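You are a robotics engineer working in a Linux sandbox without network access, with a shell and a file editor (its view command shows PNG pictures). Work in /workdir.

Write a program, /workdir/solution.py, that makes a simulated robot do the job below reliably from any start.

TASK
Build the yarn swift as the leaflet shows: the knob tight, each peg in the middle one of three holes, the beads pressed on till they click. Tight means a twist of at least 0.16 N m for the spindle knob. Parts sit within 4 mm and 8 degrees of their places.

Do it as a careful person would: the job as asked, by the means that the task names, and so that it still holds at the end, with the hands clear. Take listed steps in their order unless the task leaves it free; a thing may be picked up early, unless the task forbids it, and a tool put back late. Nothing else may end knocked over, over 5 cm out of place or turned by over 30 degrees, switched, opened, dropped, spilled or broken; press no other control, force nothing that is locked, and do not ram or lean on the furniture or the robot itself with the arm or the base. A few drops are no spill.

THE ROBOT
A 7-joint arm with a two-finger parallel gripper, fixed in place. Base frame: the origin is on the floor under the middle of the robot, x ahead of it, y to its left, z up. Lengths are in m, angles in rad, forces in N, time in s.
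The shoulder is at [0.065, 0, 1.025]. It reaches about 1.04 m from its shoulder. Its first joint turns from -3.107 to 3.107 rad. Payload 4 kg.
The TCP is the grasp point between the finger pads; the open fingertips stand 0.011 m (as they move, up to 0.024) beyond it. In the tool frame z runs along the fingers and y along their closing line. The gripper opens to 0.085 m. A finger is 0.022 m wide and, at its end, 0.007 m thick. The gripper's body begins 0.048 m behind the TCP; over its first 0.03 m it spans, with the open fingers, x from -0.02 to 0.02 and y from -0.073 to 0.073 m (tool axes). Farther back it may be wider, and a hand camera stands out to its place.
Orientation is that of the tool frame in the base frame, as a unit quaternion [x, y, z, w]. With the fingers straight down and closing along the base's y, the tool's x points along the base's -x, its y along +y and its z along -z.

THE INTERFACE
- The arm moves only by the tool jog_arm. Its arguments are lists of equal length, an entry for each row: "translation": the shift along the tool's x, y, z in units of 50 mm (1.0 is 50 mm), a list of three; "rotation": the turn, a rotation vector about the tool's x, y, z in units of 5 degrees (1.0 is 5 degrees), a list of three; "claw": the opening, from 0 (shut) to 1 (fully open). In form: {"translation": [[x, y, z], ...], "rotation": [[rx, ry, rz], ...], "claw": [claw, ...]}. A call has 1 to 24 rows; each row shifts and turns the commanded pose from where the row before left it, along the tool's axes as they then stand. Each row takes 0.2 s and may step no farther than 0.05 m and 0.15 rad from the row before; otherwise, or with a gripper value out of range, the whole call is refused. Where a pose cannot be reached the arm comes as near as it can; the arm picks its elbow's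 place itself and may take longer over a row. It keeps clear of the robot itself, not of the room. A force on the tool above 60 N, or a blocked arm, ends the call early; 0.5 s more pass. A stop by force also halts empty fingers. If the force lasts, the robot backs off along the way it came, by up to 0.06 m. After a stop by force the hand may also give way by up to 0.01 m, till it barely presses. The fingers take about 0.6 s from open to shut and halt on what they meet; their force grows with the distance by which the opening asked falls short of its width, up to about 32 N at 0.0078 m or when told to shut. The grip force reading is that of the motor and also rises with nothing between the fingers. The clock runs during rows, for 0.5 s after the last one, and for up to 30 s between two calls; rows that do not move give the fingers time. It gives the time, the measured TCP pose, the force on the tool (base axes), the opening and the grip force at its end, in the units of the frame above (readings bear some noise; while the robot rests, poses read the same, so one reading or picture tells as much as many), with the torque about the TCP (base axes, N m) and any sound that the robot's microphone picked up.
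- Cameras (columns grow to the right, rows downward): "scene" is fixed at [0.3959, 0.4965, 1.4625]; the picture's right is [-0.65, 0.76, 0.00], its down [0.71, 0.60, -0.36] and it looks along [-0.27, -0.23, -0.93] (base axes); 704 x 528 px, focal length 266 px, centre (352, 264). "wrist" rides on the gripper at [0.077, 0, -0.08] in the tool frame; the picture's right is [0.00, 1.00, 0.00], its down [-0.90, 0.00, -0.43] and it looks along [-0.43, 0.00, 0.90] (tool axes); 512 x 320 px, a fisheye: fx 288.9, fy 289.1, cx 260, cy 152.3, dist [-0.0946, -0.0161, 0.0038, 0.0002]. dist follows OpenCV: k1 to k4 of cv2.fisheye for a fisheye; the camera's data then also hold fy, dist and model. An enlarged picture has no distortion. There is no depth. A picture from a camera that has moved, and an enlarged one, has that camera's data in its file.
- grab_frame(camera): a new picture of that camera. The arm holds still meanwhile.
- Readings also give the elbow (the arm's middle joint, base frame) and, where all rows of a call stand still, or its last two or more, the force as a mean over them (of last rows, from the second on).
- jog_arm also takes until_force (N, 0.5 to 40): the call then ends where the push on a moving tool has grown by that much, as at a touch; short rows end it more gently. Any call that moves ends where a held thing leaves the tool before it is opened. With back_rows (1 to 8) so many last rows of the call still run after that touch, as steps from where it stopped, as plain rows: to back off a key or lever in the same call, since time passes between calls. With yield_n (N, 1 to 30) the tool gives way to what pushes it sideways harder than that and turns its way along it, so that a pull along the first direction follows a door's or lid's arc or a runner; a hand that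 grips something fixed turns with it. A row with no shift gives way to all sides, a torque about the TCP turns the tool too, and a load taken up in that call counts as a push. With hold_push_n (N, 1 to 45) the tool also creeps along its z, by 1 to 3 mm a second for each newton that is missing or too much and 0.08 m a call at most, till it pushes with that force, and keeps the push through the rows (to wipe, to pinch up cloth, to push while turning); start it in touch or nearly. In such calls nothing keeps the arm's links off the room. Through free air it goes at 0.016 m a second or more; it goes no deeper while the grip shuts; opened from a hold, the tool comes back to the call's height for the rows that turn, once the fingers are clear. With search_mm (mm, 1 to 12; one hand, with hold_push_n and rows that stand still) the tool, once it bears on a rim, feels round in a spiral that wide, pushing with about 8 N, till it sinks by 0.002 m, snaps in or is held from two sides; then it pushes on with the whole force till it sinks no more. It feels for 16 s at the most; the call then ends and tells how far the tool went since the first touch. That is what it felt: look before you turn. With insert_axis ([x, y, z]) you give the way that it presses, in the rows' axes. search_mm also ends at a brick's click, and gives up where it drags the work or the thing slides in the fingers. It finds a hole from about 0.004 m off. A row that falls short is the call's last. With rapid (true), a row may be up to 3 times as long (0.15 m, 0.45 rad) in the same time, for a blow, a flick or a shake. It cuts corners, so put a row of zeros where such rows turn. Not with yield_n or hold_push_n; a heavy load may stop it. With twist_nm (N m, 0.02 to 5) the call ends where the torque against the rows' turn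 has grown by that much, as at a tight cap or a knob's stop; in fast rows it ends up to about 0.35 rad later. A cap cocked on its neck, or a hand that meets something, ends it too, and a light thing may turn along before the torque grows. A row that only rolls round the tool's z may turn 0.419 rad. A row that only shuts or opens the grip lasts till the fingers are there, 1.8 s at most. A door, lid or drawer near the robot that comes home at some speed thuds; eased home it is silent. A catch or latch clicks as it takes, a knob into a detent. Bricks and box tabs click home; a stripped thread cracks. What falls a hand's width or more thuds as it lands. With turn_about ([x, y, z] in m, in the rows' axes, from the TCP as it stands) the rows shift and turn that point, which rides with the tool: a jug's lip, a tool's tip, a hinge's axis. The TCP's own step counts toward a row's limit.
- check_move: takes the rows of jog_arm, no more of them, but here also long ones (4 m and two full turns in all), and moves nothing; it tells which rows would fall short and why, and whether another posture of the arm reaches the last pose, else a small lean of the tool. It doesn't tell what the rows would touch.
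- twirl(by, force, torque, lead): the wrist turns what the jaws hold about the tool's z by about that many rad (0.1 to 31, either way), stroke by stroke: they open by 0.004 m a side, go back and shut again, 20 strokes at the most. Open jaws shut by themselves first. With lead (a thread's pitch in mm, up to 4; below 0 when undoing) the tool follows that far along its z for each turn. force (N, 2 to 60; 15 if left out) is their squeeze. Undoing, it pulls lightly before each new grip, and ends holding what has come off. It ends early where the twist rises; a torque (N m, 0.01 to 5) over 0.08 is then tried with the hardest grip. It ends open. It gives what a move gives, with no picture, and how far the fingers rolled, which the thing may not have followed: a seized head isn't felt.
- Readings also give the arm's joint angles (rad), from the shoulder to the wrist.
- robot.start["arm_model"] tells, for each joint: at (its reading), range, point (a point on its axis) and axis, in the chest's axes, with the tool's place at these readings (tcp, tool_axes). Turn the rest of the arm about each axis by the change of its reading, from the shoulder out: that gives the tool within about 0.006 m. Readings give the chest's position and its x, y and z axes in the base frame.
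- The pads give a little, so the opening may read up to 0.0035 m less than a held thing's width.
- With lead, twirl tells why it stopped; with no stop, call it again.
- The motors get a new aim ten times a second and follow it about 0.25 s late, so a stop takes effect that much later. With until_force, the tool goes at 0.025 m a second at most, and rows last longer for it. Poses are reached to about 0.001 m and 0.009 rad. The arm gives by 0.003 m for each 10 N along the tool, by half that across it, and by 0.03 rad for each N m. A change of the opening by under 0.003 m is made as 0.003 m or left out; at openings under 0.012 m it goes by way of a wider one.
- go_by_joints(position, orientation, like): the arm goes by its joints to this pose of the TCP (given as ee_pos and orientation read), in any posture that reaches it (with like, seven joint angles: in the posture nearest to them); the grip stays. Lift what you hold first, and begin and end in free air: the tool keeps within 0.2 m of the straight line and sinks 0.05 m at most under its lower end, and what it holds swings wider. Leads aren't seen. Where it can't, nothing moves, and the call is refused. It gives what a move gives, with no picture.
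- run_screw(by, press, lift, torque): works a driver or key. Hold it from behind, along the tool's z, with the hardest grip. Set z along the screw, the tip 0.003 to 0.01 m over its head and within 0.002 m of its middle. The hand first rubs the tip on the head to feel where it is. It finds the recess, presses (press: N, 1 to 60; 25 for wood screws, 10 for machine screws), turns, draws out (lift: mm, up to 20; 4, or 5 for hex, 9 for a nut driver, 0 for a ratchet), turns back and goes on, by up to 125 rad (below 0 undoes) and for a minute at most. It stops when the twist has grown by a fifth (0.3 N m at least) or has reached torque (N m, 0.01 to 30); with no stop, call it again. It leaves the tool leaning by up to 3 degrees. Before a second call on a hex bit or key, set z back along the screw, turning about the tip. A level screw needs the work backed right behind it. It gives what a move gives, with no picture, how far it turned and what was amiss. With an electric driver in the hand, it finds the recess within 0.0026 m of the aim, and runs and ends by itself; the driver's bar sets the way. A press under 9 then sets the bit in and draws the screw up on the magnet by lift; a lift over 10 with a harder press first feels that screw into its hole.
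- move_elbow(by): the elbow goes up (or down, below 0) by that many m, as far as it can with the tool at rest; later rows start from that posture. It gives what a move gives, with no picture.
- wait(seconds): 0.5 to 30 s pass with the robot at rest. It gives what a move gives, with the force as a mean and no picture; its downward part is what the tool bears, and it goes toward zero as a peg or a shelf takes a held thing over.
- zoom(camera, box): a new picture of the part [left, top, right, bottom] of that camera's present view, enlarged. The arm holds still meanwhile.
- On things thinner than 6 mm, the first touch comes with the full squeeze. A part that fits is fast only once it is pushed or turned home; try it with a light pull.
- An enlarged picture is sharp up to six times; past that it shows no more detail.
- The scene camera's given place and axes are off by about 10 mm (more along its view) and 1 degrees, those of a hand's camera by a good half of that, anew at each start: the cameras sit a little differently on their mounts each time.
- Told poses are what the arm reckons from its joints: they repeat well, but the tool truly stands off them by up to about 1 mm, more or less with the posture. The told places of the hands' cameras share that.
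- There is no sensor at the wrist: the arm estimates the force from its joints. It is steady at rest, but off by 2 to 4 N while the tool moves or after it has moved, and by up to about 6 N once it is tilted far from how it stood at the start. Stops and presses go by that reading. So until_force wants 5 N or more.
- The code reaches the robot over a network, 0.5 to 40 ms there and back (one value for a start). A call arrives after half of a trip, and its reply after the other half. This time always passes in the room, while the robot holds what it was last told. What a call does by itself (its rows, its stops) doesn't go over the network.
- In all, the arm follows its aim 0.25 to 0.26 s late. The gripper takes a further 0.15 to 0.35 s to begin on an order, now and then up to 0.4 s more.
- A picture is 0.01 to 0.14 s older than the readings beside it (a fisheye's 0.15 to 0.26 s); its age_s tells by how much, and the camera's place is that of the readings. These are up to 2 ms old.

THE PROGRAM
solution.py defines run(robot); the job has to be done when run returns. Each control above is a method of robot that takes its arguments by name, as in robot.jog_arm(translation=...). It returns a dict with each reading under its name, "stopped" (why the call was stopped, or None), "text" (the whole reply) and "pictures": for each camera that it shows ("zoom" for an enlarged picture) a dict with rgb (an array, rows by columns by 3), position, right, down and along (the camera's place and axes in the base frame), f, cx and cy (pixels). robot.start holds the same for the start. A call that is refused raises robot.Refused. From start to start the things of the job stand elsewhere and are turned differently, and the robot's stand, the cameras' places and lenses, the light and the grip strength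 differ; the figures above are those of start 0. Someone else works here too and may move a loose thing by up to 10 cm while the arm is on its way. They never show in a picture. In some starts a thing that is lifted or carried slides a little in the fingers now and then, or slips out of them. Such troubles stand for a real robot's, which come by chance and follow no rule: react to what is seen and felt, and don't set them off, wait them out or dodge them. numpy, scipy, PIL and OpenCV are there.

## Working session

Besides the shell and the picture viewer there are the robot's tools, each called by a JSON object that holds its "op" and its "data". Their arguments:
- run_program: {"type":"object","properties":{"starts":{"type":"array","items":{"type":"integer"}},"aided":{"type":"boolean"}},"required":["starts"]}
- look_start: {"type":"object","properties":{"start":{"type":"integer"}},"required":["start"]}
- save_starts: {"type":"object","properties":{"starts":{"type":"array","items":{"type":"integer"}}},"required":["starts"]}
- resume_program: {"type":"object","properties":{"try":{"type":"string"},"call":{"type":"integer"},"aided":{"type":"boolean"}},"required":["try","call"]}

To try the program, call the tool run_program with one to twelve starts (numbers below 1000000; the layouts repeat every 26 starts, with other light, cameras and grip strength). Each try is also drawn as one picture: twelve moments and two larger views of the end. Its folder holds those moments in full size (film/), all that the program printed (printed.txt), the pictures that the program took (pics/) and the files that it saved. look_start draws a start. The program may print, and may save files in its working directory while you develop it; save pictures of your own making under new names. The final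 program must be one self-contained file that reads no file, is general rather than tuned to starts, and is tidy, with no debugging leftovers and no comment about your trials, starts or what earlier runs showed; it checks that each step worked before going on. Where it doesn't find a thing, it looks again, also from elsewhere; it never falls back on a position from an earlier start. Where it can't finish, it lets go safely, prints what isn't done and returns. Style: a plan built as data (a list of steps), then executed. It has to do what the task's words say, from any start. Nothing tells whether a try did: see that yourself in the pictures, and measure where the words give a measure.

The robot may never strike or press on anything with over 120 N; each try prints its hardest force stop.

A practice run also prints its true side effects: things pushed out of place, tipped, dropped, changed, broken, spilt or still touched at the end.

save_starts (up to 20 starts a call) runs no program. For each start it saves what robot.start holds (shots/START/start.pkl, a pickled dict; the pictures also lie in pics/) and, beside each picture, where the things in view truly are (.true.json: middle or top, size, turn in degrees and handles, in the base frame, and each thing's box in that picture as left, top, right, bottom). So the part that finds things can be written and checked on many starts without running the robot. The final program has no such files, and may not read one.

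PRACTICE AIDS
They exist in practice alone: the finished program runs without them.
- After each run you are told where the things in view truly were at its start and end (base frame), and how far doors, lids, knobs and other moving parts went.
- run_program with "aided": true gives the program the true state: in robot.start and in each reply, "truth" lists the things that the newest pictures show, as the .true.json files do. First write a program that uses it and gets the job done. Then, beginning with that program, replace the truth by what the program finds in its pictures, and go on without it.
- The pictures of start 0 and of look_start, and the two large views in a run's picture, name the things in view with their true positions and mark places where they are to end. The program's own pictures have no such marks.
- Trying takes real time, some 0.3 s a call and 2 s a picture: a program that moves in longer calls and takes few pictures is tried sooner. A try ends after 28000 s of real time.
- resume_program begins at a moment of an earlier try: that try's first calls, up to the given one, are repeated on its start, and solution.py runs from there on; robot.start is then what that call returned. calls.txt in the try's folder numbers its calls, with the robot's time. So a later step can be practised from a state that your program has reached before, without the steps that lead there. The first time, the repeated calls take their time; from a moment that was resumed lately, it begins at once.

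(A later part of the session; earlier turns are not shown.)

```bash
cd /workdir; cat dev/p2.py dev/p3.py
```

```text
# ---------------------------------------------------------------- pictures

def sample(image, pixels):
    pixels = np.asarray(pixels, np.float32)
    return cv2.remap(image, pixels[..., 0], pixels[..., 1], cv2.INTER_LINEAR, borderMode=cv2.BORDER_CONSTANT)


def told_pose(picture):
    axes = np.column_stack([picture["right"], picture["down"], picture["along"]])
    return Pose(np.array(picture["position"], float), Rotation.from_matrix(axes).as_matrix())


def project(lens, points):
    """Pixels of points that are given in the camera's frame."""
    x, y, z = np.moveaxis(points, -1, 0)
    if lens.get("model") == "fisheye":
        r = np.hypot(x, y) + 1e-12
        t = np.minimum(np.arctan2(r, z), 1.4)
        scale = t * np.polyval([*lens["dist"][::-1], 1], t * t) / r
    else:
        scale = 1 / np.maximum(z, 1e-4)
    return np.stack([lens["cx"] + lens["f"] * scale * x, lens["cy"] + lens.get("fy", lens["f"]) * scale * y], -1)


@dataclass(frozen=True)
class Match:
    pose: Pose
    quality: float      # the share of the visible outline that lies on an edge of the picture
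    count: int          # the visible points of the outline


class View:
    """A picture, with the means to lay a part's outline on its edges."""

    def __init__(self, picture, camera, fingers=np.zeros((0, 4))):
        self.picture, self.camera, self.fingers = picture, camera, fingers
        self.rgb = np.ascontiguousarray(picture["rgb"])
        self.slopes = {}

    def pixels(self, points):
        return project(self.picture, self.camera.into(points))

    def unhidden(self):
        """A mask of the pixels that show the room and not the fingers or the lens's dark corners."""
        mask = cv2.erode((self.rgb.max(-1) > 0).astype(np.uint8), np.ones((5, 5), np.uint8))
        centres = self.fingers[:, :3]
        sizes = 1.25 * self.picture["f"] * self.fingers[:, 3] / norm(centres - self.camera.p) + 3
        for centre, size in zip(np.round(self.pixels(centres)).astype(int).tolist(), sizes):
            cv2.circle(mask, centre, int(size), 0, -1)
        return mask

    def slope(self, blur):
        """The picture's gradients along columns and rows, and the size of their noise."""
        if blur not in self.slopes:
            image = cv2.GaussianBlur(16 * np.sqrt(self.rgb.astype(np.float32)), (0, 0), blur)
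            gx, gy = (cv2.Sobel(image, -1, *d) * blur / 8 for d in ((1, 0), (0, 1)))
            self.slopes[blur] = gx, gy, float(np.median(norm(gx[::4, ::4])))
        return self.slopes[blur]

    def shows(self, points, own=(), others=()):
        """Which points are in the picture and not behind the fingers or these solids."""
        uv = self.pixels(points)
        seen = np.all((uv > 3) & (uv < np.array(self.rgb.shape[1::-1]) - 4), -1)
        rays = self.camera.p - points
        length = norm(rays)
        rays = rays / length[:, None]
        to_ball = self.fingers[:, :3] - points[:, None]
        along = np.clip(np.einsum("nkj,nj->nk", to_ball, rays), 0, length[:, None])
        seen &= np.all(norm(to_ball - along[..., None] * rays[:, None]) > self.fingers[:, 3], 1)
        middle = points.mean(0) if len(points) else self.camera.p
        others = [s for s in others if s.distance(middle) < 0.3]
        steps = np.minimum(np.arange(0, 0.16, 0.003), length[seen, None])
        path = points[seen, None] + steps[..., None] * rays[seen, None]
        seen[seen] = (distance_to(own, path).min(1) > -0.6 * MM) & (distance_to(others, path).min(1) > 1.5 * MM)
        return seen

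    def outline(self, kind, pose, others=()):
        """The visible points of a part's outline and their tangents, in the part's frame."""
        edges = kind.outline(pose.into(self.camera.p) / MM)
        points, tangents = np.vstack([e[0] for e in edges]) * MM, np.vstack([e[1] for e in edges])
        seen = self.shows(pose.out(points), Thing(kind, pose).solids(), others)
        return points[seen], tangents[seen]

    def normals(self, pose, points, tangents):
        uv = self.pixels(pose.out(points))
        along = self.pixels(pose.out(points + 1e-4 * tangents)) - uv
        return uv, along[:, ::-1] * (1, -1) / (norm(along)[:, None] + 1e-12)

    def crossing(self, pixels, normals, blur):
        """The gradient's size across and along an edge with these normals."""
        gx, gy, _ = self.slope(blur)
        a, b = sample(gx, pixels), sample(gy, pixels)
        nx, ny = normals[..., :1], normals[..., 1:]
        return norm(a * nx + b * ny), norm(a * ny - b * nx)

    def slide(self, pose, points, tangents, reach):
        """The level shift, up to reach, that lays the outline best on edges, and its score."""
        uv, normals = self.normals(pose, points, tangents)
        middle = pose.out(points).mean(0)
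        per_metre = (self.pixels(middle + MM * np.eye(3)[:2]) - self.pixels(middle)) / MM
        pixel = 1 / norm(per_metre).max()
        blur = float(np.clip(round(reach / pixel / 20), 1.5, 5))
        steps = np.arange(-int(reach / pixel / blur), int(reach / pixel / blur) + 1) * pixel * blur
        shifts = np.stack(np.meshgrid(steps, steps), -1).reshape(-1, 2)
        shifts = shifts[norm(shifts) <= reach]
        scores = []
        for some in np.array_split(shifts, len(shifts) // 2000 + 1):
            across, along = self.crossing(uv + (some @ per_metre)[:, None], normals[None], blur)
            scores.append(np.tanh((across - along) / 10).mean(1))
        scores = np.concatenate(scores)
        return np.append(shifts[scores.argmax()], 0), scores.max()

    def edges_near(self, uv, normals, width):
        """For each outline pixel, the nearest clear edge within width, and whether there is one."""
        offsets = np.arange(-width - 0.5, width + 0.6, 0.5)
        across, along = self.crossing(uv[:, None] + offsets[:, None] * normals[:, None], normals[:, None], 1.0)
        inner = across[:, 1:-1]
        peaks = (inner >= across[:, :-2]) & (inner > across[:, 2:]) & (inner > 1.5 * along[:, 1:-1])
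        peaks &= inner > max(1.5, 3.5 * self.slope(1.0)[2])
        best = (peaks * np.sqrt(inner) * np.exp(-(offsets[1:-1] / width) ** 2)).argmax(1)
        rows = np.arange(len(uv))
        a, b, c = (across[rows, best + k] for k in range(3))
        found = peaks[rows, best]
        offset = offsets[best + 1] + found * 0.25 * (a - c) / np.minimum(a - 2 * b + c, -1e-6)
        return uv + offset[:, None] * normals, found

    def match(self, kind, pose, reach, others=(), give=(5, 5, 0, 0, 0, 0), yaws=(0,), axes=np.eye(3)):
        """Fits a part near pose. give: how far it may shift (mm) and turn (degrees) along these axes."""
        best = (-np.inf, pose)
        for yaw in yaws:
            start = Pose(pose.p, pose.R @ turn(yaw * UP))
            points, tangents = self.outline(kind, start, others)
            if len(points) >= 16:
                shift, score = self.slide(start, points, tangents, reach)
                best = max(best, (score, start + shift), key=lambda b: b[0])
        start = best[1]
        points, tangents = self.outline(kind, start, others)
        if len(points) < 16:
            return Match(pose, 0.0, 0)
        spread = np.array(give) * np.repeat([MM, DEG], 3)
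        free = np.diag(spread)[spread > 0]
        pivot = start.out(points).mean(0)

        def moved(x):
            change = x @ free
            rotation = turn(axes @ change[3:])
            return Pose(pivot + rotation @ (start.p - pivot) + axes @ change[:3], rotation @ start.R)

        x = np.zeros(len(free))
        for width in (5, 3.5, 2.5, 2):
            uv, normals = self.normals(moved(x), points, tangents)
            edges, found = self.edges_near(uv, normals, width)

            def misses(x):
                return ((self.pixels(moved(x).out(points[found])) - edges[found]) * normals[found]).sum(1)

            x = least_squares(lambda x: np.append(misses(x), 0.5 * x), x, loss="soft_l1" if width > 4 else "cauchy",
                              f_scale=0.7, xtol=1e-4, ftol=1e-4).x
        return Match(moved(x), float((np.abs(misses(x)) < 1.2).sum() / len(points)), len(points))


# ---------------------------------------------------------------- the hand

SHOULDER = np.array([0.06, 0.0, 1.025])
WRIST_TO_TCP = 0.3095
WRIST_REACH = (0.29, 0.712)     # from the shoulder, short of the folded and the stretched arm
FULL_OPENING = 0.085
PAD_HALF_WIDTH = 0.011


def attitude(yaw, lean):
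    """Tool axes with the camera on the side yaw and the fingers leaning out that way."""
    out = heading(yaw)
    x = np.cos(lean) * out + np.sin(lean) * UP
    z = np.sin(lean) * out - np.cos(lean) * UP
    return np.column_stack([x, np.cross(z, x), z])


def yaw_and_lean(axes):
    return np.arctan2(axes[0, 1], -axes[1, 1]), np.arctan2(axes[2, 0], -axes[2, 2])


def bearing(p):
    return np.arctan2(p[1] - SHOULDER[1], p[0] - SHOULDER[0])


def radius(p):
    return norm(flat(p - SHOULDER))


def stretch(tool):
    return norm(tool.p - WRIST_TO_TCP * tool.R[:, 2] - SHOULDER)


def overreach(tool):
    """How far the wrist would lie outside its working range."""
    return max(0.0, stretch(tool) - WRIST_REACH[1], WRIST_REACH[0] - stretch(tool))


def twist(tool):
    """About how far the last joint would stand from the middle of its range."""
    return abs(wrap(yaw_and_lean(tool.R)[0] - bearing(tool.p)))


def fingertip(opening):
    """How far the fingertips stand beyond the TCP; the fingers swing on parallel links."""
    return np.sqrt(0.05715 ** 2 - (0.0366 - (FULL_OPENING - opening) / 2) ** 2) - 0.0331


def finger_balls(opening):
    """Balls (x, y, z, radius) that cover the fingers, in the tool's frame."""
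    tip, y = fingertip(opening), opening / 2
    balls = [(x, y + 0.0036, tip - back, 0.0045) for x in (-0.0075, 0, 0.0075) for back in np.arange(4, 40, 6) * MM]
    for x in (-0.006, 0.006):
        balls += [(x, y + 0.011, tip - 0.026, 0.008), (x, y + 0.014, tip - 0.038, 0.011),
                  (x, y + 0.02, tip - 0.052, 0.013), (x, 0.039 + y / 2, -0.052, 0.015), (x, 0.052, -0.072, 0.016)]
    balls = np.array(balls)
    return np.vstack([balls, balls * (1, -1, 1, 1)])


BODY_BALLS = np.array([(0, y, -0.066, 0.021) for y in (-0.03, -0.01, 0.01, 0.03)]
                      + [(0, 0, -back, 0.046) for back in np.arange(0.115, 0.33, 0.03)]
                      + [(0.08, 0, -0.095, 0.028), (0.055, 0, -0.115, 0.025), (0.06, 0, -0.16, 0.04)])


def hand_balls(opening):
    return np.vstack([finger_balls(opening), BODY_BALLS])


def room(solids, tools, balls):
    """The least distance between these solids and these balls, for each pose of the tool."""
    centres = np.array([tool.out(balls[:, :3]) for tool in tools])
    return np.minimum((distance_to(solids, centres) - balls[:, 3]).min(1), 1.0)


def straight(start, goal, step=0.03):
    shift, rotation = goal.p - start.p, turn_between(start.R, goal.R)
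    count = int(np.ceil(max(norm(shift) / step, norm(rotation) / 0.12, 1)))
    return [Pose(start.p + k * shift, start.R @ turn(k * rotation)) for k in np.arange(1, count + 1) / count]


def swing(start, goal, last_joint):
    """The poses of a swing round the shoulder that keeps the last joint in its range."""
    def polar(tool, near):
        yaw, lean = yaw_and_lean(tool.R)
        angle = bearing(tool.p)
        return np.array([radius(tool.p), angle, tool.p[2], near + wrap(yaw - angle - near), lean])

    begin = polar(start, last_joint)
    change = polar(goal, 0.0) - begin
    length = norm(change[:3] * (1, max(begin[0], begin[0] + change[0]), 1))
    count = int(np.ceil(max(length / 0.03, np.hypot(change[1] + change[3], change[4]) / 0.11, 1)))
    return [Pose(at_height(SHOULDER + r * heading(angle), z), attitude(angle + roll, lean))
            for r, angle, z, roll, lean in begin + np.arange(1, count + 1)[:, None] / count * change]


def within_reach(tool, farthest=1.0):
    """The pose, drawn toward the shoulder till the arm reaches it."""
    inward = -heading(bearing(tool.p))
    tool = tool + max(0.0, radius(tool.p) - farthest) * inward
    while stretch(tool) > WRIST_REACH[1] and radius(tool.p) > 0.35:
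        tool = tool + 0.005 * inward
    return tool


class Hand:
    """Moves the tool and keeps its latest readings."""

    def __init__(self, robot):
        self.robot = robot
        self.opening = FULL_OPENING
        self.holding = 0.0      # the width of what the fingers hold
        self.heard = ""
        self.note(robot.start)
        self.aim = self.pose    # the commanded pose, from which the tool gives way under a load

    def note(self, reply):
        self.reply = reply
        self.pose = Pose(np.array(reply["ee_pos"], float), Rotation.from_quat(reply["orientation"]).as_matrix())
        self.last_joint = reply["joint angles"][6]
        self.force = np.array(reply["ft_force"], float)
        self.width = reply["width"]
        self.heard += str(reply.get("heard", ""))
        if reply.get("stopped"):
            self.aim = self.pose
        if self.width < self.holding - 0.007:
            self.holding = 0.0
            raise Trouble("the part slipped out of the fingers")
        return not reply.get("stopped")

    def follow(self, path, still=0, **guard):
        """Runs through these poses, a row each. False if the move was stopped."""
        path = [self.aim, *path]
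        path += path[-1:] * still
        for first in range(0, len(path) - 1, 24):
            poses = path[first:first + 25]
            rows = [a.inverse() @ b for a, b in zip(poses, poses[1:])]
            self.aim = poses[-1]
            if not self.note(self.robot.jog_arm(
                    translation=[(s.p / 0.05).tolist() for s in rows],
                    rotation=[(turn_between(np.eye(3), s.R) / (5 * DEG)).tolist() for s in rows],
                    claw=[float(self.opening / FULL_OPENING)] * len(rows), **guard)):
                return False
        return True

    def line(self, goal, step=0.03, **options):
        return self.follow(straight(self.aim, goal, step), **options)

    def shift(self, by, step=0.03, **options):
        return self.line(self.aim + by, step, **options)

    def settle(self, goal, point=np.zeros(3), within=0.45 * MM):
        """Brings a point that rides with the tool to where goal puts it, as nearly as the joints allow."""
        for attempt in range(7):
            miss = goal.out(point) - self.pose.out(point)
            askew = norm(turn_between(self.pose.R, goal.R))
            if norm(flat(miss)) < within + attempt * 0.05 * MM and abs(miss[2]) < 1.5 * MM and askew < 0.013:
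                return
            target = self.aim + miss * (0.7 if norm(miss) < 1.5 * MM else 1)
            if askew > 0.01:
                target = self.aim @ self.pose.inverse() @ goal
            if not self.line(target, 0.005, still=2, until_force=14):
                break
        if norm(goal.out(point) - self.pose.out(point)) > 3 * MM:
            raise Trouble("the hand doesn't get to its place")

    def set_opening(self, opening):
        self.opening = float(np.clip(opening, 0, FULL_OPENING))
        self.holding = 0.0
        self.follow([], still=1)

    def rest(self, seconds=0.5):
        self.note(self.robot.wait(seconds=seconds))


class Eye:
    """Takes pictures with the hand camera, whose true mount on the hand is found by calibration."""

    def __init__(self, hand):
        self.hand = hand
        self.lens = hand.robot.start["pictures"]["wrist"]
        told = hand.pose.inverse() @ told_pose(self.lens)
        self.axes = Pose(np.zeros(3), told.R)
        self.mount = self.axes.inverse() @ told

    def camera(self, tool):
        return tool @ self.axes @ self.mount

    def tool_for(self, target, yaw, lean, distance, aside=(0, 0)):
        """The tool's pose that has target at this distance before the camera, off its axis by aside."""
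        tool = Pose(np.zeros(3), attitude(yaw, lean))
        return tool + (target - self.camera(tool).out([*aside, distance]))

    def view(self, picture, tool, camera):
        balls = np.vstack([finger_balls(self.hand.width), BODY_BALLS[:4]])
        balls[:, :3] = tool.out(balls[:, :3])
        return View(picture, camera, balls)

    def foresee(self, tool):
        """A view from this pose, good for asking what it would show."""
        return self.view(self.lens, tool, self.camera(tool))

    def taken(self, picture):
        return self.view(picture, self.hand.pose, Pose(self.hand.pose.p, told_pose(picture).R) @ self.mount)

    def wide(self):
        self.hand.rest()
        return self.taken(self.hand.robot.grab_frame(camera="wrist")["pictures"]["wrist"])

    def look(self, points, margin=0.01):
        """An enlarged picture of these points and what lies within margin of them."""
        self.hand.rest()
        around = (np.reshape(points, (-1, 1, 3)) + margin * heading(np.arange(8) * np.pi / 4)).reshape(-1, 3)
        uv = self.foresee(self.hand.pose).pixels(around)
        size = np.array(self.lens["rgb"].shape[1::-1], float)
        low, high = np.clip(uv.min(0), 0, size), np.clip(uv.max(0), 0, size)
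        half = np.clip((high - low).max() / 2, 40, size[1] / 2)
        middle = np.clip((low + high) / 2, half, size - half)
        box = [*(middle - half).tolist(), *(middle + half).tolist()]
        return self.taken(self.hand.robot.zoom(camera="wrist", box=box)["pictures"]["zoom"])

    def calibrate(self, sightings):
        """Fits the mount to (camera, point) pairs: one point of known height, as each view placed it."""
        frames = [camera @ self.mount.inverse() for camera, _ in sightings]
        seen = np.array([camera.into(point) for camera, point in sightings])
        rough = np.median([point for _, point in sightings], 0)

        def mount(x):
            return self.mount @ Pose(x[:3] * MM, turn(x[3:6] * MM))

        def misses(x):
            point = at_height(rough[:2] + x[6:] * MM, TABLE + DISC.size[2] * MM)
            rays = np.array([(frame @ mount(x)).into(point) for frame in frames])
            return (rays - seen * rays[:, 2:] / seen[:, 2:])[:, :2] / MM

        x = least_squares(lambda x: np.append(misses(x), x[:6] / 50), np.zeros(8), loss="soft_l1", f_scale=0.3).x
        if np.percentile(norm(misses(x)), 75) > 0.8:
            raise Trouble("the views of the calibration don't agree")
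        self.mount = mount(x)
```

```bash
cd /workdir; cat dev/p4.py dev/p5.py
```

```text
# ---------------------------------------------------------------- the table

CELL = 0.002
GRID = np.stack(np.meshgrid(np.arange(-0.95, 1.1, CELL), np.arange(-1.0, 1.0, CELL), [TABLE + 0.006]), -1)[:, :, 0]


def grown(mask, by):
    size = 2 * int(round(by / CELL)) + 1
    return cv2.dilate(mask.astype(np.uint8), cv2.getStructuringElement(cv2.MORPH_ELLIPSE, (size, size))) > 0


def shrunk(mask, by):
    return ~grown(~mask, by)


def patches(mask, least):
    """The connected parts of a mask that cover at least this area."""
    count, labels, stats, _ = cv2.connectedComponentsWithStats(mask.astype(np.uint8), connectivity=4)
    return [labels == k for k in range(1, count) if stats[k, cv2.CC_STAT_AREA] * CELL ** 2 >= least]


@dataclass(frozen=True)
class Blob:
    pose: Pose          # its middle, with x along its length
    length: float
    breadth: float
    colour: np.ndarray


class Map:
    """A picture laid out on the plane of the table."""

    def __init__(self, view, reach=0.42):
        self.view = view
        column, row = np.round((view.camera.p - GRID[0, 0])[:2] / CELL).astype(int)
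        cells = int(reach / CELL)
        self.window = np.s_[max(row - cells, 0):row + cells, max(column - cells, 0):column + cells]
        self.points = GRID[self.window]
        pixels = view.pixels(self.points)
        rgb = cv2.blur(sample(view.rgb, pixels).astype(np.float32), (2, 2)) + 4
        self.seen = (sample(view.unhidden(), pixels) > 0) & (view.camera.into(self.points)[..., 2] > 0)
        blueness = np.log(rgb[..., 2] / rgb[..., :2].max(-1))
        bluish = self.seen & (blueness > 0.04)
        if not bluish.any():
            raise Trouble("the table isn't in view")
        self.bare = self.seen & (blueness > 0.3 * np.median(blueness[bluish]))
        self.colours = rgb / np.median(rgb[bluish].mean(-1))

    def beneath(self, point):
        """Whether the camera looks down steeply enough on this point."""
        return norm(flat(point - self.view.camera.p)) < 0.9 * (self.view.camera.p[2] - TABLE)

    def cover(self, solids):
        """The cells that these solids hide."""
        eye = self.view.camera.p
        mask = np.zeros(self.seen.shape, np.uint8)
        for solid in solids:
            rays = solid.surface() - eye
            cast = eye + rays * (self.points[0, 0, 2] - eye[2]) / np.minimum(rays[:, 2:], -0.02)
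            cells = np.round((cast - self.points[0, 0])[:, :2] / CELL).astype(np.int32)
            cv2.fillConvexPoly(mask, cv2.convexHull(cells), 1)
        return mask > 0

    def blobs(self, solids):
        """What lies on the table besides these solids."""
        known = grown(self.cover(solids), 0.004)
        strange = grown(shrunk(self.seen & ~self.bare & ~known, CELL), CELL)
        for patch in patches(strange, 1.2e-4):
            rim = grown(patch, 0.006) & ~grown(patch, CELL) & self.seen & ~known
            if patch.sum() * CELL ** 2 < 0.035 and rim.any() and self.bare[rim].mean() > 0.6:
                middle, sides, angle = cv2.minAreaRect(self.points[patch][:, :2].astype(np.float32))
                yaw = angle * DEG + (sides[1] > sides[0]) * np.pi / 2
                yield Blob(upright(at_height(middle, TABLE), yaw), max(sides) + CELL, min(sides) + CELL,
                           np.median(self.colours[patch], 0))

    def paper_edge(self):
        """Points where a large bright sheet borders on the bare table."""
        bright = self.seen & ~self.bare & (self.colours[..., 1] > 1.15)
        sheets = [grown(patch, 0.004) & self.bare for patch in patches(grown(bright, CELL), 0.022)]
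        return self.points[np.any([np.zeros_like(bright), *sheets], 0)]


def leaflet_solids(edge):
    """The leaning leaflet, from points on its border, most of which lie along its foot."""
    if len(edge) < 100:
        return []

    def best_line(yaw):
        depth = edge @ heading(yaw)
        counts, bounds = np.histogram(depth, np.arange(depth.min(), depth.max() + 0.016, 0.008))
        return counts.max(), yaw, bounds[counts.argmax()] + 0.004

    _, yaw, depth = max(best_line(yaw) for yaw in bearing(edge.mean(0)) + np.arange(-50, 50, 0.5) * DEG)
    foot = upright(at_height(depth * heading(yaw), TABLE), yaw)
    along = foot.into(edge)
    ends = np.percentile(along[np.abs(along[:, 0]) < 0.006, 1], [1, 99])
    board = Pose(np.array([0, ends.mean(), 0]), turn([0, -60 * DEG, 0])) @ Pose(np.array([0.15, 0, -0.06]))
    return [Solid(foot @ board, np.array([0.16, max(np.ptp(ends) / 2, 0.44 - np.ptp(ends) / 2) + 0.01, 0.06]))]


def guesses(kind, blob):
    """The poses in which a part of this kind could make this blob, or a blob of which this is a part."""
    length, breadth, height = np.array(kind.size) * MM
    along = blob.pose.R[:, 0]
    if not kind.colour(blob.colour):
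        return []
    if kind is PEG:
        if not (0.06 < blob.length < 0.125 and blob.breadth < 0.024):
            return []
        return [lying(kind, blob.pose.p + way * (blob.length / 2 - height), way) for way in (along, -along)]
    if length > 2 * breadth:
        if not (0.15 < blob.length < 1.1 * length and 0.8 < blob.breadth / breadth < 1.9):
            return []
        return [blob.pose + way * (blob.length - length) / 2 for way in (along, -along)]
    if not (0.75 < blob.length / length < 1.2 + 0.8 * height / length and blob.breadth > 0.4 * breadth):
        return []
    turns = np.linspace(0, kind.period, int(kind.period / (11 * DEG)), endpoint=False) if kind.period else [0]
    return [upright(blob.pose.p, blob.pose.yaw + by) for by in turns]


def lying(kind, foot, way):
    """The pose of a round part on its side, with its x axis down and its top toward way."""
    return Pose(at_height(foot, TABLE + kind.size[1] / 2 * MM), np.column_stack([-UP, np.cross(way, -UP), way]))


def sight(view, kind, pose, reach, others=()):
    """Fits a part that rests in this pose but for a level shift and a turn about the vertical."""
    turns = kind.period > 0 or pose.tilt > 0.5
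    match = view.match(kind, pose, reach, others, give=(5, 5, 3, 0, 0, 8 * turns))
    ray = match.pose.out(kind.size[2] * MM * UP) - view.camera.p
    return replace(match, pose=match.pose + ray * (pose.p[2] - match.pose.p[2]) / ray[2])


class Scene:
    """What is known to stand on the table."""

    def __init__(self, eye):
        self.eye = eye
        self.things = []
        self.held = None
        self.leaflet = []
        self.paper_edge = np.zeros((0, 3))
        self.table = np.zeros(GRID.shape[:2], bool)

    def of(self, kind):
        return [thing for thing in self.things if thing.kind is kind]

    def loose(self, *kinds):
        return [t for t in self.things if t.kind in (kinds or KINDS) and not t.fitted and t is not self.held]

    def missing(self):
        return [kind for kind in KINDS if len(self.of(kind)) < kind.count]

    def forget(self, thing):
        self.things = [other for other in self.things if other is not thing]

    def solids(self, *but):
        return self.leaflet + [s for thing in self.things if thing not in (self.held, *but) for s in thing.solids()]

    def notice(self, charting=False):
        """Looks round: forgets the loose things that are gone from their places and finds the new ones."""
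        chart = Map(self.eye.wide())
        if charting:
            self.table[chart.window] |= chart.bare
            self.paper_edge = np.vstack([self.paper_edge, chart.paper_edge()])
            self.leaflet = leaflet_solids(self.paper_edge)
        for thing in self.loose():
            place = shrunk(chart.cover(thing.solids()), 0.004)
            open_to_view = place & chart.seen & ~grown(chart.cover(self.solids(thing)), 0.004)
            if open_to_view.sum() > max(12, 0.3 * place.sum()) and chart.bare[open_to_view].mean() > 0.45:
                self.forget(thing)
        for blob in chart.blobs(self.solids()):
            if chart.beneath(blob.pose.p):
                self.identify(blob)
        for rack in self.of(RACK):
            if PEG in self.missing() and chart.beneath(rack.pose.p):
                self.count_pegs(rack)

    def identify(self, blob):
        open_kinds = [kind for kind in KINDS if sum(thing.fitted for thing in self.of(kind)) < kind.count]
        trials = [(kind, pose) for kind in open_kinds for pose in guesses(kind, blob)]
        if trials:
            ends = blob.pose.out([(way * (blob.length - blob.breadth) / 2, 0, 0.01) for way in (-1, 1)])
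            view = self.eye.look(ends, blob.breadth / 2 + 0.025)
            self.add(*max(((kind, sight(view, kind, pose, 0.016, self.solids())) for kind, pose in trials),
                          key=lambda trial: trial[1].quality))

    def count_pegs(self, rack):
        view = self.eye.look([rack.pose.p, rack.pose.p + 0.106 * UP], 0.05)
        for hole in rack.pose.out(RACK_HOLES):
            if all(norm(flat(peg.pose.p - hole)) > 0.02 for peg in self.of(PEG)):
                self.add(PEG, sight(view, PEG, Pose(hole), 0.004, self.solids()))

    def add(self, kind, match):
        if match.quality >= 0.5 and match.count >= 25:
            for earlier in self.loose(kind):
                if kind.count == 1 or norm(earlier.pose.p - match.pose.p) < kind.size[1] * MM:
                    self.forget(earlier)
            self.things.append(Thing(kind, match.pose))


# ---------------------------------------------------------------- planning

CRUISE = TABLE + 0.135      # nothing loose stands this high
FINGER_PLAY = 0.011         # the fingers open this much wider than a part
PEG_RADIUS = 0.140          # the middle one of an arm's three holes
ARM_HEIGHT = 0.062
ANY_LEAN = (25, 35, 15, 50)
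SURVEY = [(0.44, 25, by) for by in (-45, -15, 15, 45)] + [(0.62, 40, by) for by in (45, 15, -15, -45)]
SECOND_LOOKS = [(0.56, 30, by) for by in (-60, -30, 0, 30, 60)] + [(0.38, 20, by) for by in (30, 0, -30)]
CALIBRATION = [(0, 25, 0.28, (0, 0)), (0, 25, 0.15, (0, 0)), (0, 25, 0.17, (0.07, -0.02)),
               (0, 25, 0.17, (-0.07, -0.02)), (0, 42, 0.17, (0, 0)), (65, 20, 0.17, (0, 0)), (130, 8, 0.18, (0, 0)),
               (0, 3, 0.17, (0, 0.02)), (-65, 20, 0.17, (0, 0)), (-130, 8, 0.18, (0, 0))]


def grip(kind, lean):
    """The tool's pose in the frame of a part that it holds with the fingers leaning this much from its axis."""
    axes = attitude(0, lean)
    inset = min(PAD_HALF_WIDTH, 0.002 / max(np.tan(lean), 1e-3))
    deeper = kind.width / 2 - 7 if lean > 70 * DEG else 0
    corner = np.array([kind.grip[0] + deeper, 0, kind.grip[1]]) * MM - (inset, 0, 0)
    return Pose(corner - axes @ (-PAD_HALF_WIDTH, 0, fingertip(kind.width * MM)), axes)


def spun(pose, period):
    """The poses that look like this one."""
    if pose.tilt > 0.5:
        return [pose]
    if not period:
        pose, period = upright(pose.p, bearing(pose.p)), 15 * DEG
    return [pose @ upright(np.zeros(3), by) for by in np.arange(round(2 * np.pi / period)) * period]


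def awkwardness(tools, clearance):
    """A cost for working in these poses with this much room; infinite where it can't be done."""
    if clearance < 0.002 or twist(tools[0]) > 136 * DEG or any(overreach(tool) > 0 for tool in tools):
        return np.inf
    return (twist(tools[0]) / (60 * DEG)) ** 2 + (max(0.0, 0.014 - clearance) / 0.004) ** 2


@dataclass(frozen=True)
class Pick:
    cost: float
    part: Pose          # the part's pose, turned so that its y axis lies along the closing line
    tool: Pose
    way_out: np.ndarray


def plan_pick(thing, leans, solids, extra=lambda tool, hold: 0.0):
    """The handiest way to take a thing, or None. extra(tool, hold) adds to the cost."""
    kind = thing.kind
    balls = hand_balls(kind.width * MM + FINGER_PLAY)
    solids = [s for s in solids if s.distance(thing.pose.p) < 0.35]
    carried = np.column_stack([Thing(kind, Pose(np.zeros(3))).surface(), np.zeros(len(thing.surface()))])
    picks = []
    for rank, lean in enumerate(np.array(leans if thing.pose.tilt < 0.5 else [75]) * DEG):
        hold = grip(kind, lean).inverse()
        for part in spun(thing.pose, kind.period):
            tool = part @ hold.inverse()
            for way_out in [0.06 * UP] + [-0.09 * tool.R[:, 2]] * bool(30 * DEG < lean < 70 * DEG):
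                shifts = [k * way_out for k in (0, 0.25, 0.5, 0.75, 1)] + [way_out + k * UP for k in (0.03, 0.06, 0.1)]
                tools = [tool + shift for shift in shifts]
                if np.isfinite(awkwardness(tools[:5], 1.0)):
                    above = [s for s in solids if s.pose.p[2] > thing.top[2]]
                    clearance = min(room(solids, tools, balls).min(),
                                    room(above, [part + shift for shift in shifts], carried).min())
                    cost = 0.7 * rank + (way_out[2] != 0.06) + awkwardness(tools[:5], clearance) + extra(tool, hold)
                    picks.append(Pick(cost, part, tool, way_out))
    return min((pick for pick in picks if np.isfinite(pick.cost)), key=lambda pick: pick.cost, default=None)


def plan_seat(kind, hold, seat, rise, solids):
    """The handiest turn of a part that is lowered by rise into seat, and its cost."""
    balls = hand_balls(kind.width * MM + FINGER_PLAY)
    solids = [s for s in solids if s.distance(seat.p) < 0.35]
    options = []
    for part in spun(seat, kind.period if kind is not KNOB else 0):
        tools = [(part + k * rise * UP) @ hold.inverse() for k in (0, 0.5, 1)]
        if np.isfinite(awkwardness(tools, 1.0)):
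            options.append((awkwardness(tools, room(solids, tools, balls).min()), part))
    return min(options, key=lambda option: option[0], default=(np.inf, None))


def swift_at(cross):
    """The things of a finished swift whose pale arm has this yaw."""
    ends = [cross.p + PEG_RADIUS * heading(cross.yaw + k * np.pi / 2) for k in range(4)]
    return ([Thing(BASE, cross)]
            + [Thing(DARK_ARM, upright(cross.p + ARM_HEIGHT * UP, cross.yaw + by)) for by in (0, np.pi / 2)]
            + [Thing(kind, Pose(end + z * UP)) for end in ends for kind, z in ((PEG, 0.068), (DISC, 0.084), (BEAD, 0.16))])


def plan_swift(scene):
    """Where the swift is to stand and how its cross is to lie: within reach and clear of what stays."""
    base, small = scene.of(BASE)[0], scene.loose(BEARING, WASHER, COLLAR, KNOB, DISC, BEAD)
    lasting = scene.solids(base, *small)
    tall = scene.solids(base, *small, *scene.loose(PALE_ARM, DARK_ARM))
    shifts = [np.zeros(3)] + [far * heading(k * np.pi / 8) for far in (0.015, 0.03, 0.043, 0.07) for k in range(16)]
    options = []
    for shift in shifts:
        spot = base.pose.p + shift
        rim = spot + 0.076 * heading(np.arange(24) * np.pi / 12) + 0.004 * UP
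        if shift.any() and distance_to(lasting, rim).min() < 0.006:
            continue
        cost = 3 * shift.any() + 30 * norm(shift) + 20 * (norm(shift) > 0.05)
        cost += sum(norm(thing.pose.p - spot) < 0.105 for thing in small) * shift.any()
        cost += 3000 * overreach(upright(spot + 0.112 * UP) @ grip(KNOB, 0))
        for yaw in bearing(spot) - np.arange(0, 90, 5) * DEG:
            cross = upright(spot, yaw)
            clearance = distance_to(tall, np.vstack([arm.surface() for arm in swift_at(cross)[1:3]])).min()
            beside = np.abs(cross.into(np.array([thing.pose.p for thing in small]))[:, :2])
            covered = ((beside.min(1) < 0.055) & (beside.max(1) < 0.24)).sum()
            options.append((cost + covered + (max(0.0, 0.04 - clearance) / 0.008) ** 2
                            + 3 * (wrap(yaw - bearing(spot) + np.pi / 4)) ** 2, cross))
    return min(options, key=lambda option: option[0])[1]


def plan_spot(scene, thing, solids):
    """The nearest free place on the table where a thing is easy to take again."""
    spots = GRID[::8, ::8][shrunk(grown(scene.table, 0.004), 0.06)[::8, ::8]]
    spots = spots[(radius(spots) > 0.42) & (radius(spots) < 0.68)]
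    gaps = np.minimum(distance_to(solids, spots), distance_to(solids, spots + 0.07 * UP) - 0.03)
    costs = norm(spots - thing.pose.p) + 20 * np.maximum(0, thing.kind.size[0] / 2 * MM + 0.04 - gaps)
    if not len(spots) or gaps[costs.argmin()] < thing.kind.size[0] / 2 * MM + 0.012:
        raise Trouble("there is no free place on the table")
    return upright(at_height(spots[costs.argmin()], TABLE), thing.pose.yaw)


def plan_route(hand, goal, balls, solids):
    """A clear way for the tool: straight there if that is short, else up, round the shoulder and down."""
    start = hand.pose
    ends = room(solids, [start, goal], balls)
    lowest = [(tool.out(balls[:, :3])[:, 2] - balls[:, 3]).min() for tool in (start, goal)]
    if min(lowest) > CRUISE or norm(flat(goal.p - start.p)) < 0.08:
        path = swing(start, goal, hand.last_joint)
        if room(solids, path, balls).min() > np.clip(ends.min() - 0.002, 0.004, 0.015):
            return path
    level = max(tool.p[2] + max(0.0, CRUISE - low) for tool, low in zip((start, goal), lowest))
    routes = []
    for farthest in (1.0, 0.68, 0.58, 0.48):
        for z in level + np.arange(5) * 0.03:
            a, b = (within_reach(Pose(at_height(tool.p, z), tool.R), farthest) for tool in (start, goal))
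            rise, fall = (highest_above(tool, z) for tool in (start, goal))
            legs = (straight(start, rise, 0.015) + straight(rise, a), swing(a, b, hand.last_joint),
                    straight(b, fall) + straight(fall, goal, 0.015))
            needs = (np.clip(ends[0] - 0.002, -0.01, 0.005), 0.02, np.clip(ends[1] - 0.002, -0.01, 0.005))
            spare = min(room(solids, leg, balls).min() - need for leg, need in zip(legs, needs))
            routes.append((spare, sum(legs, [])))
            if spare > 0:
                return routes[-1][1]
    spare, route = max(routes, key=lambda option: option[0])
    if spare < -0.006:
        raise Trouble("there is no clear way")
    return route


def highest_above(tool, z):
    """The pose raised toward this height as far as the arm reaches."""
    while z > tool.p[2] and stretch(Pose(at_height(tool.p, z), tool.R)) > WRIST_REACH[1] + 0.008:
        z -= 0.005
    return Pose(at_height(tool.p, z), tool.R)
```

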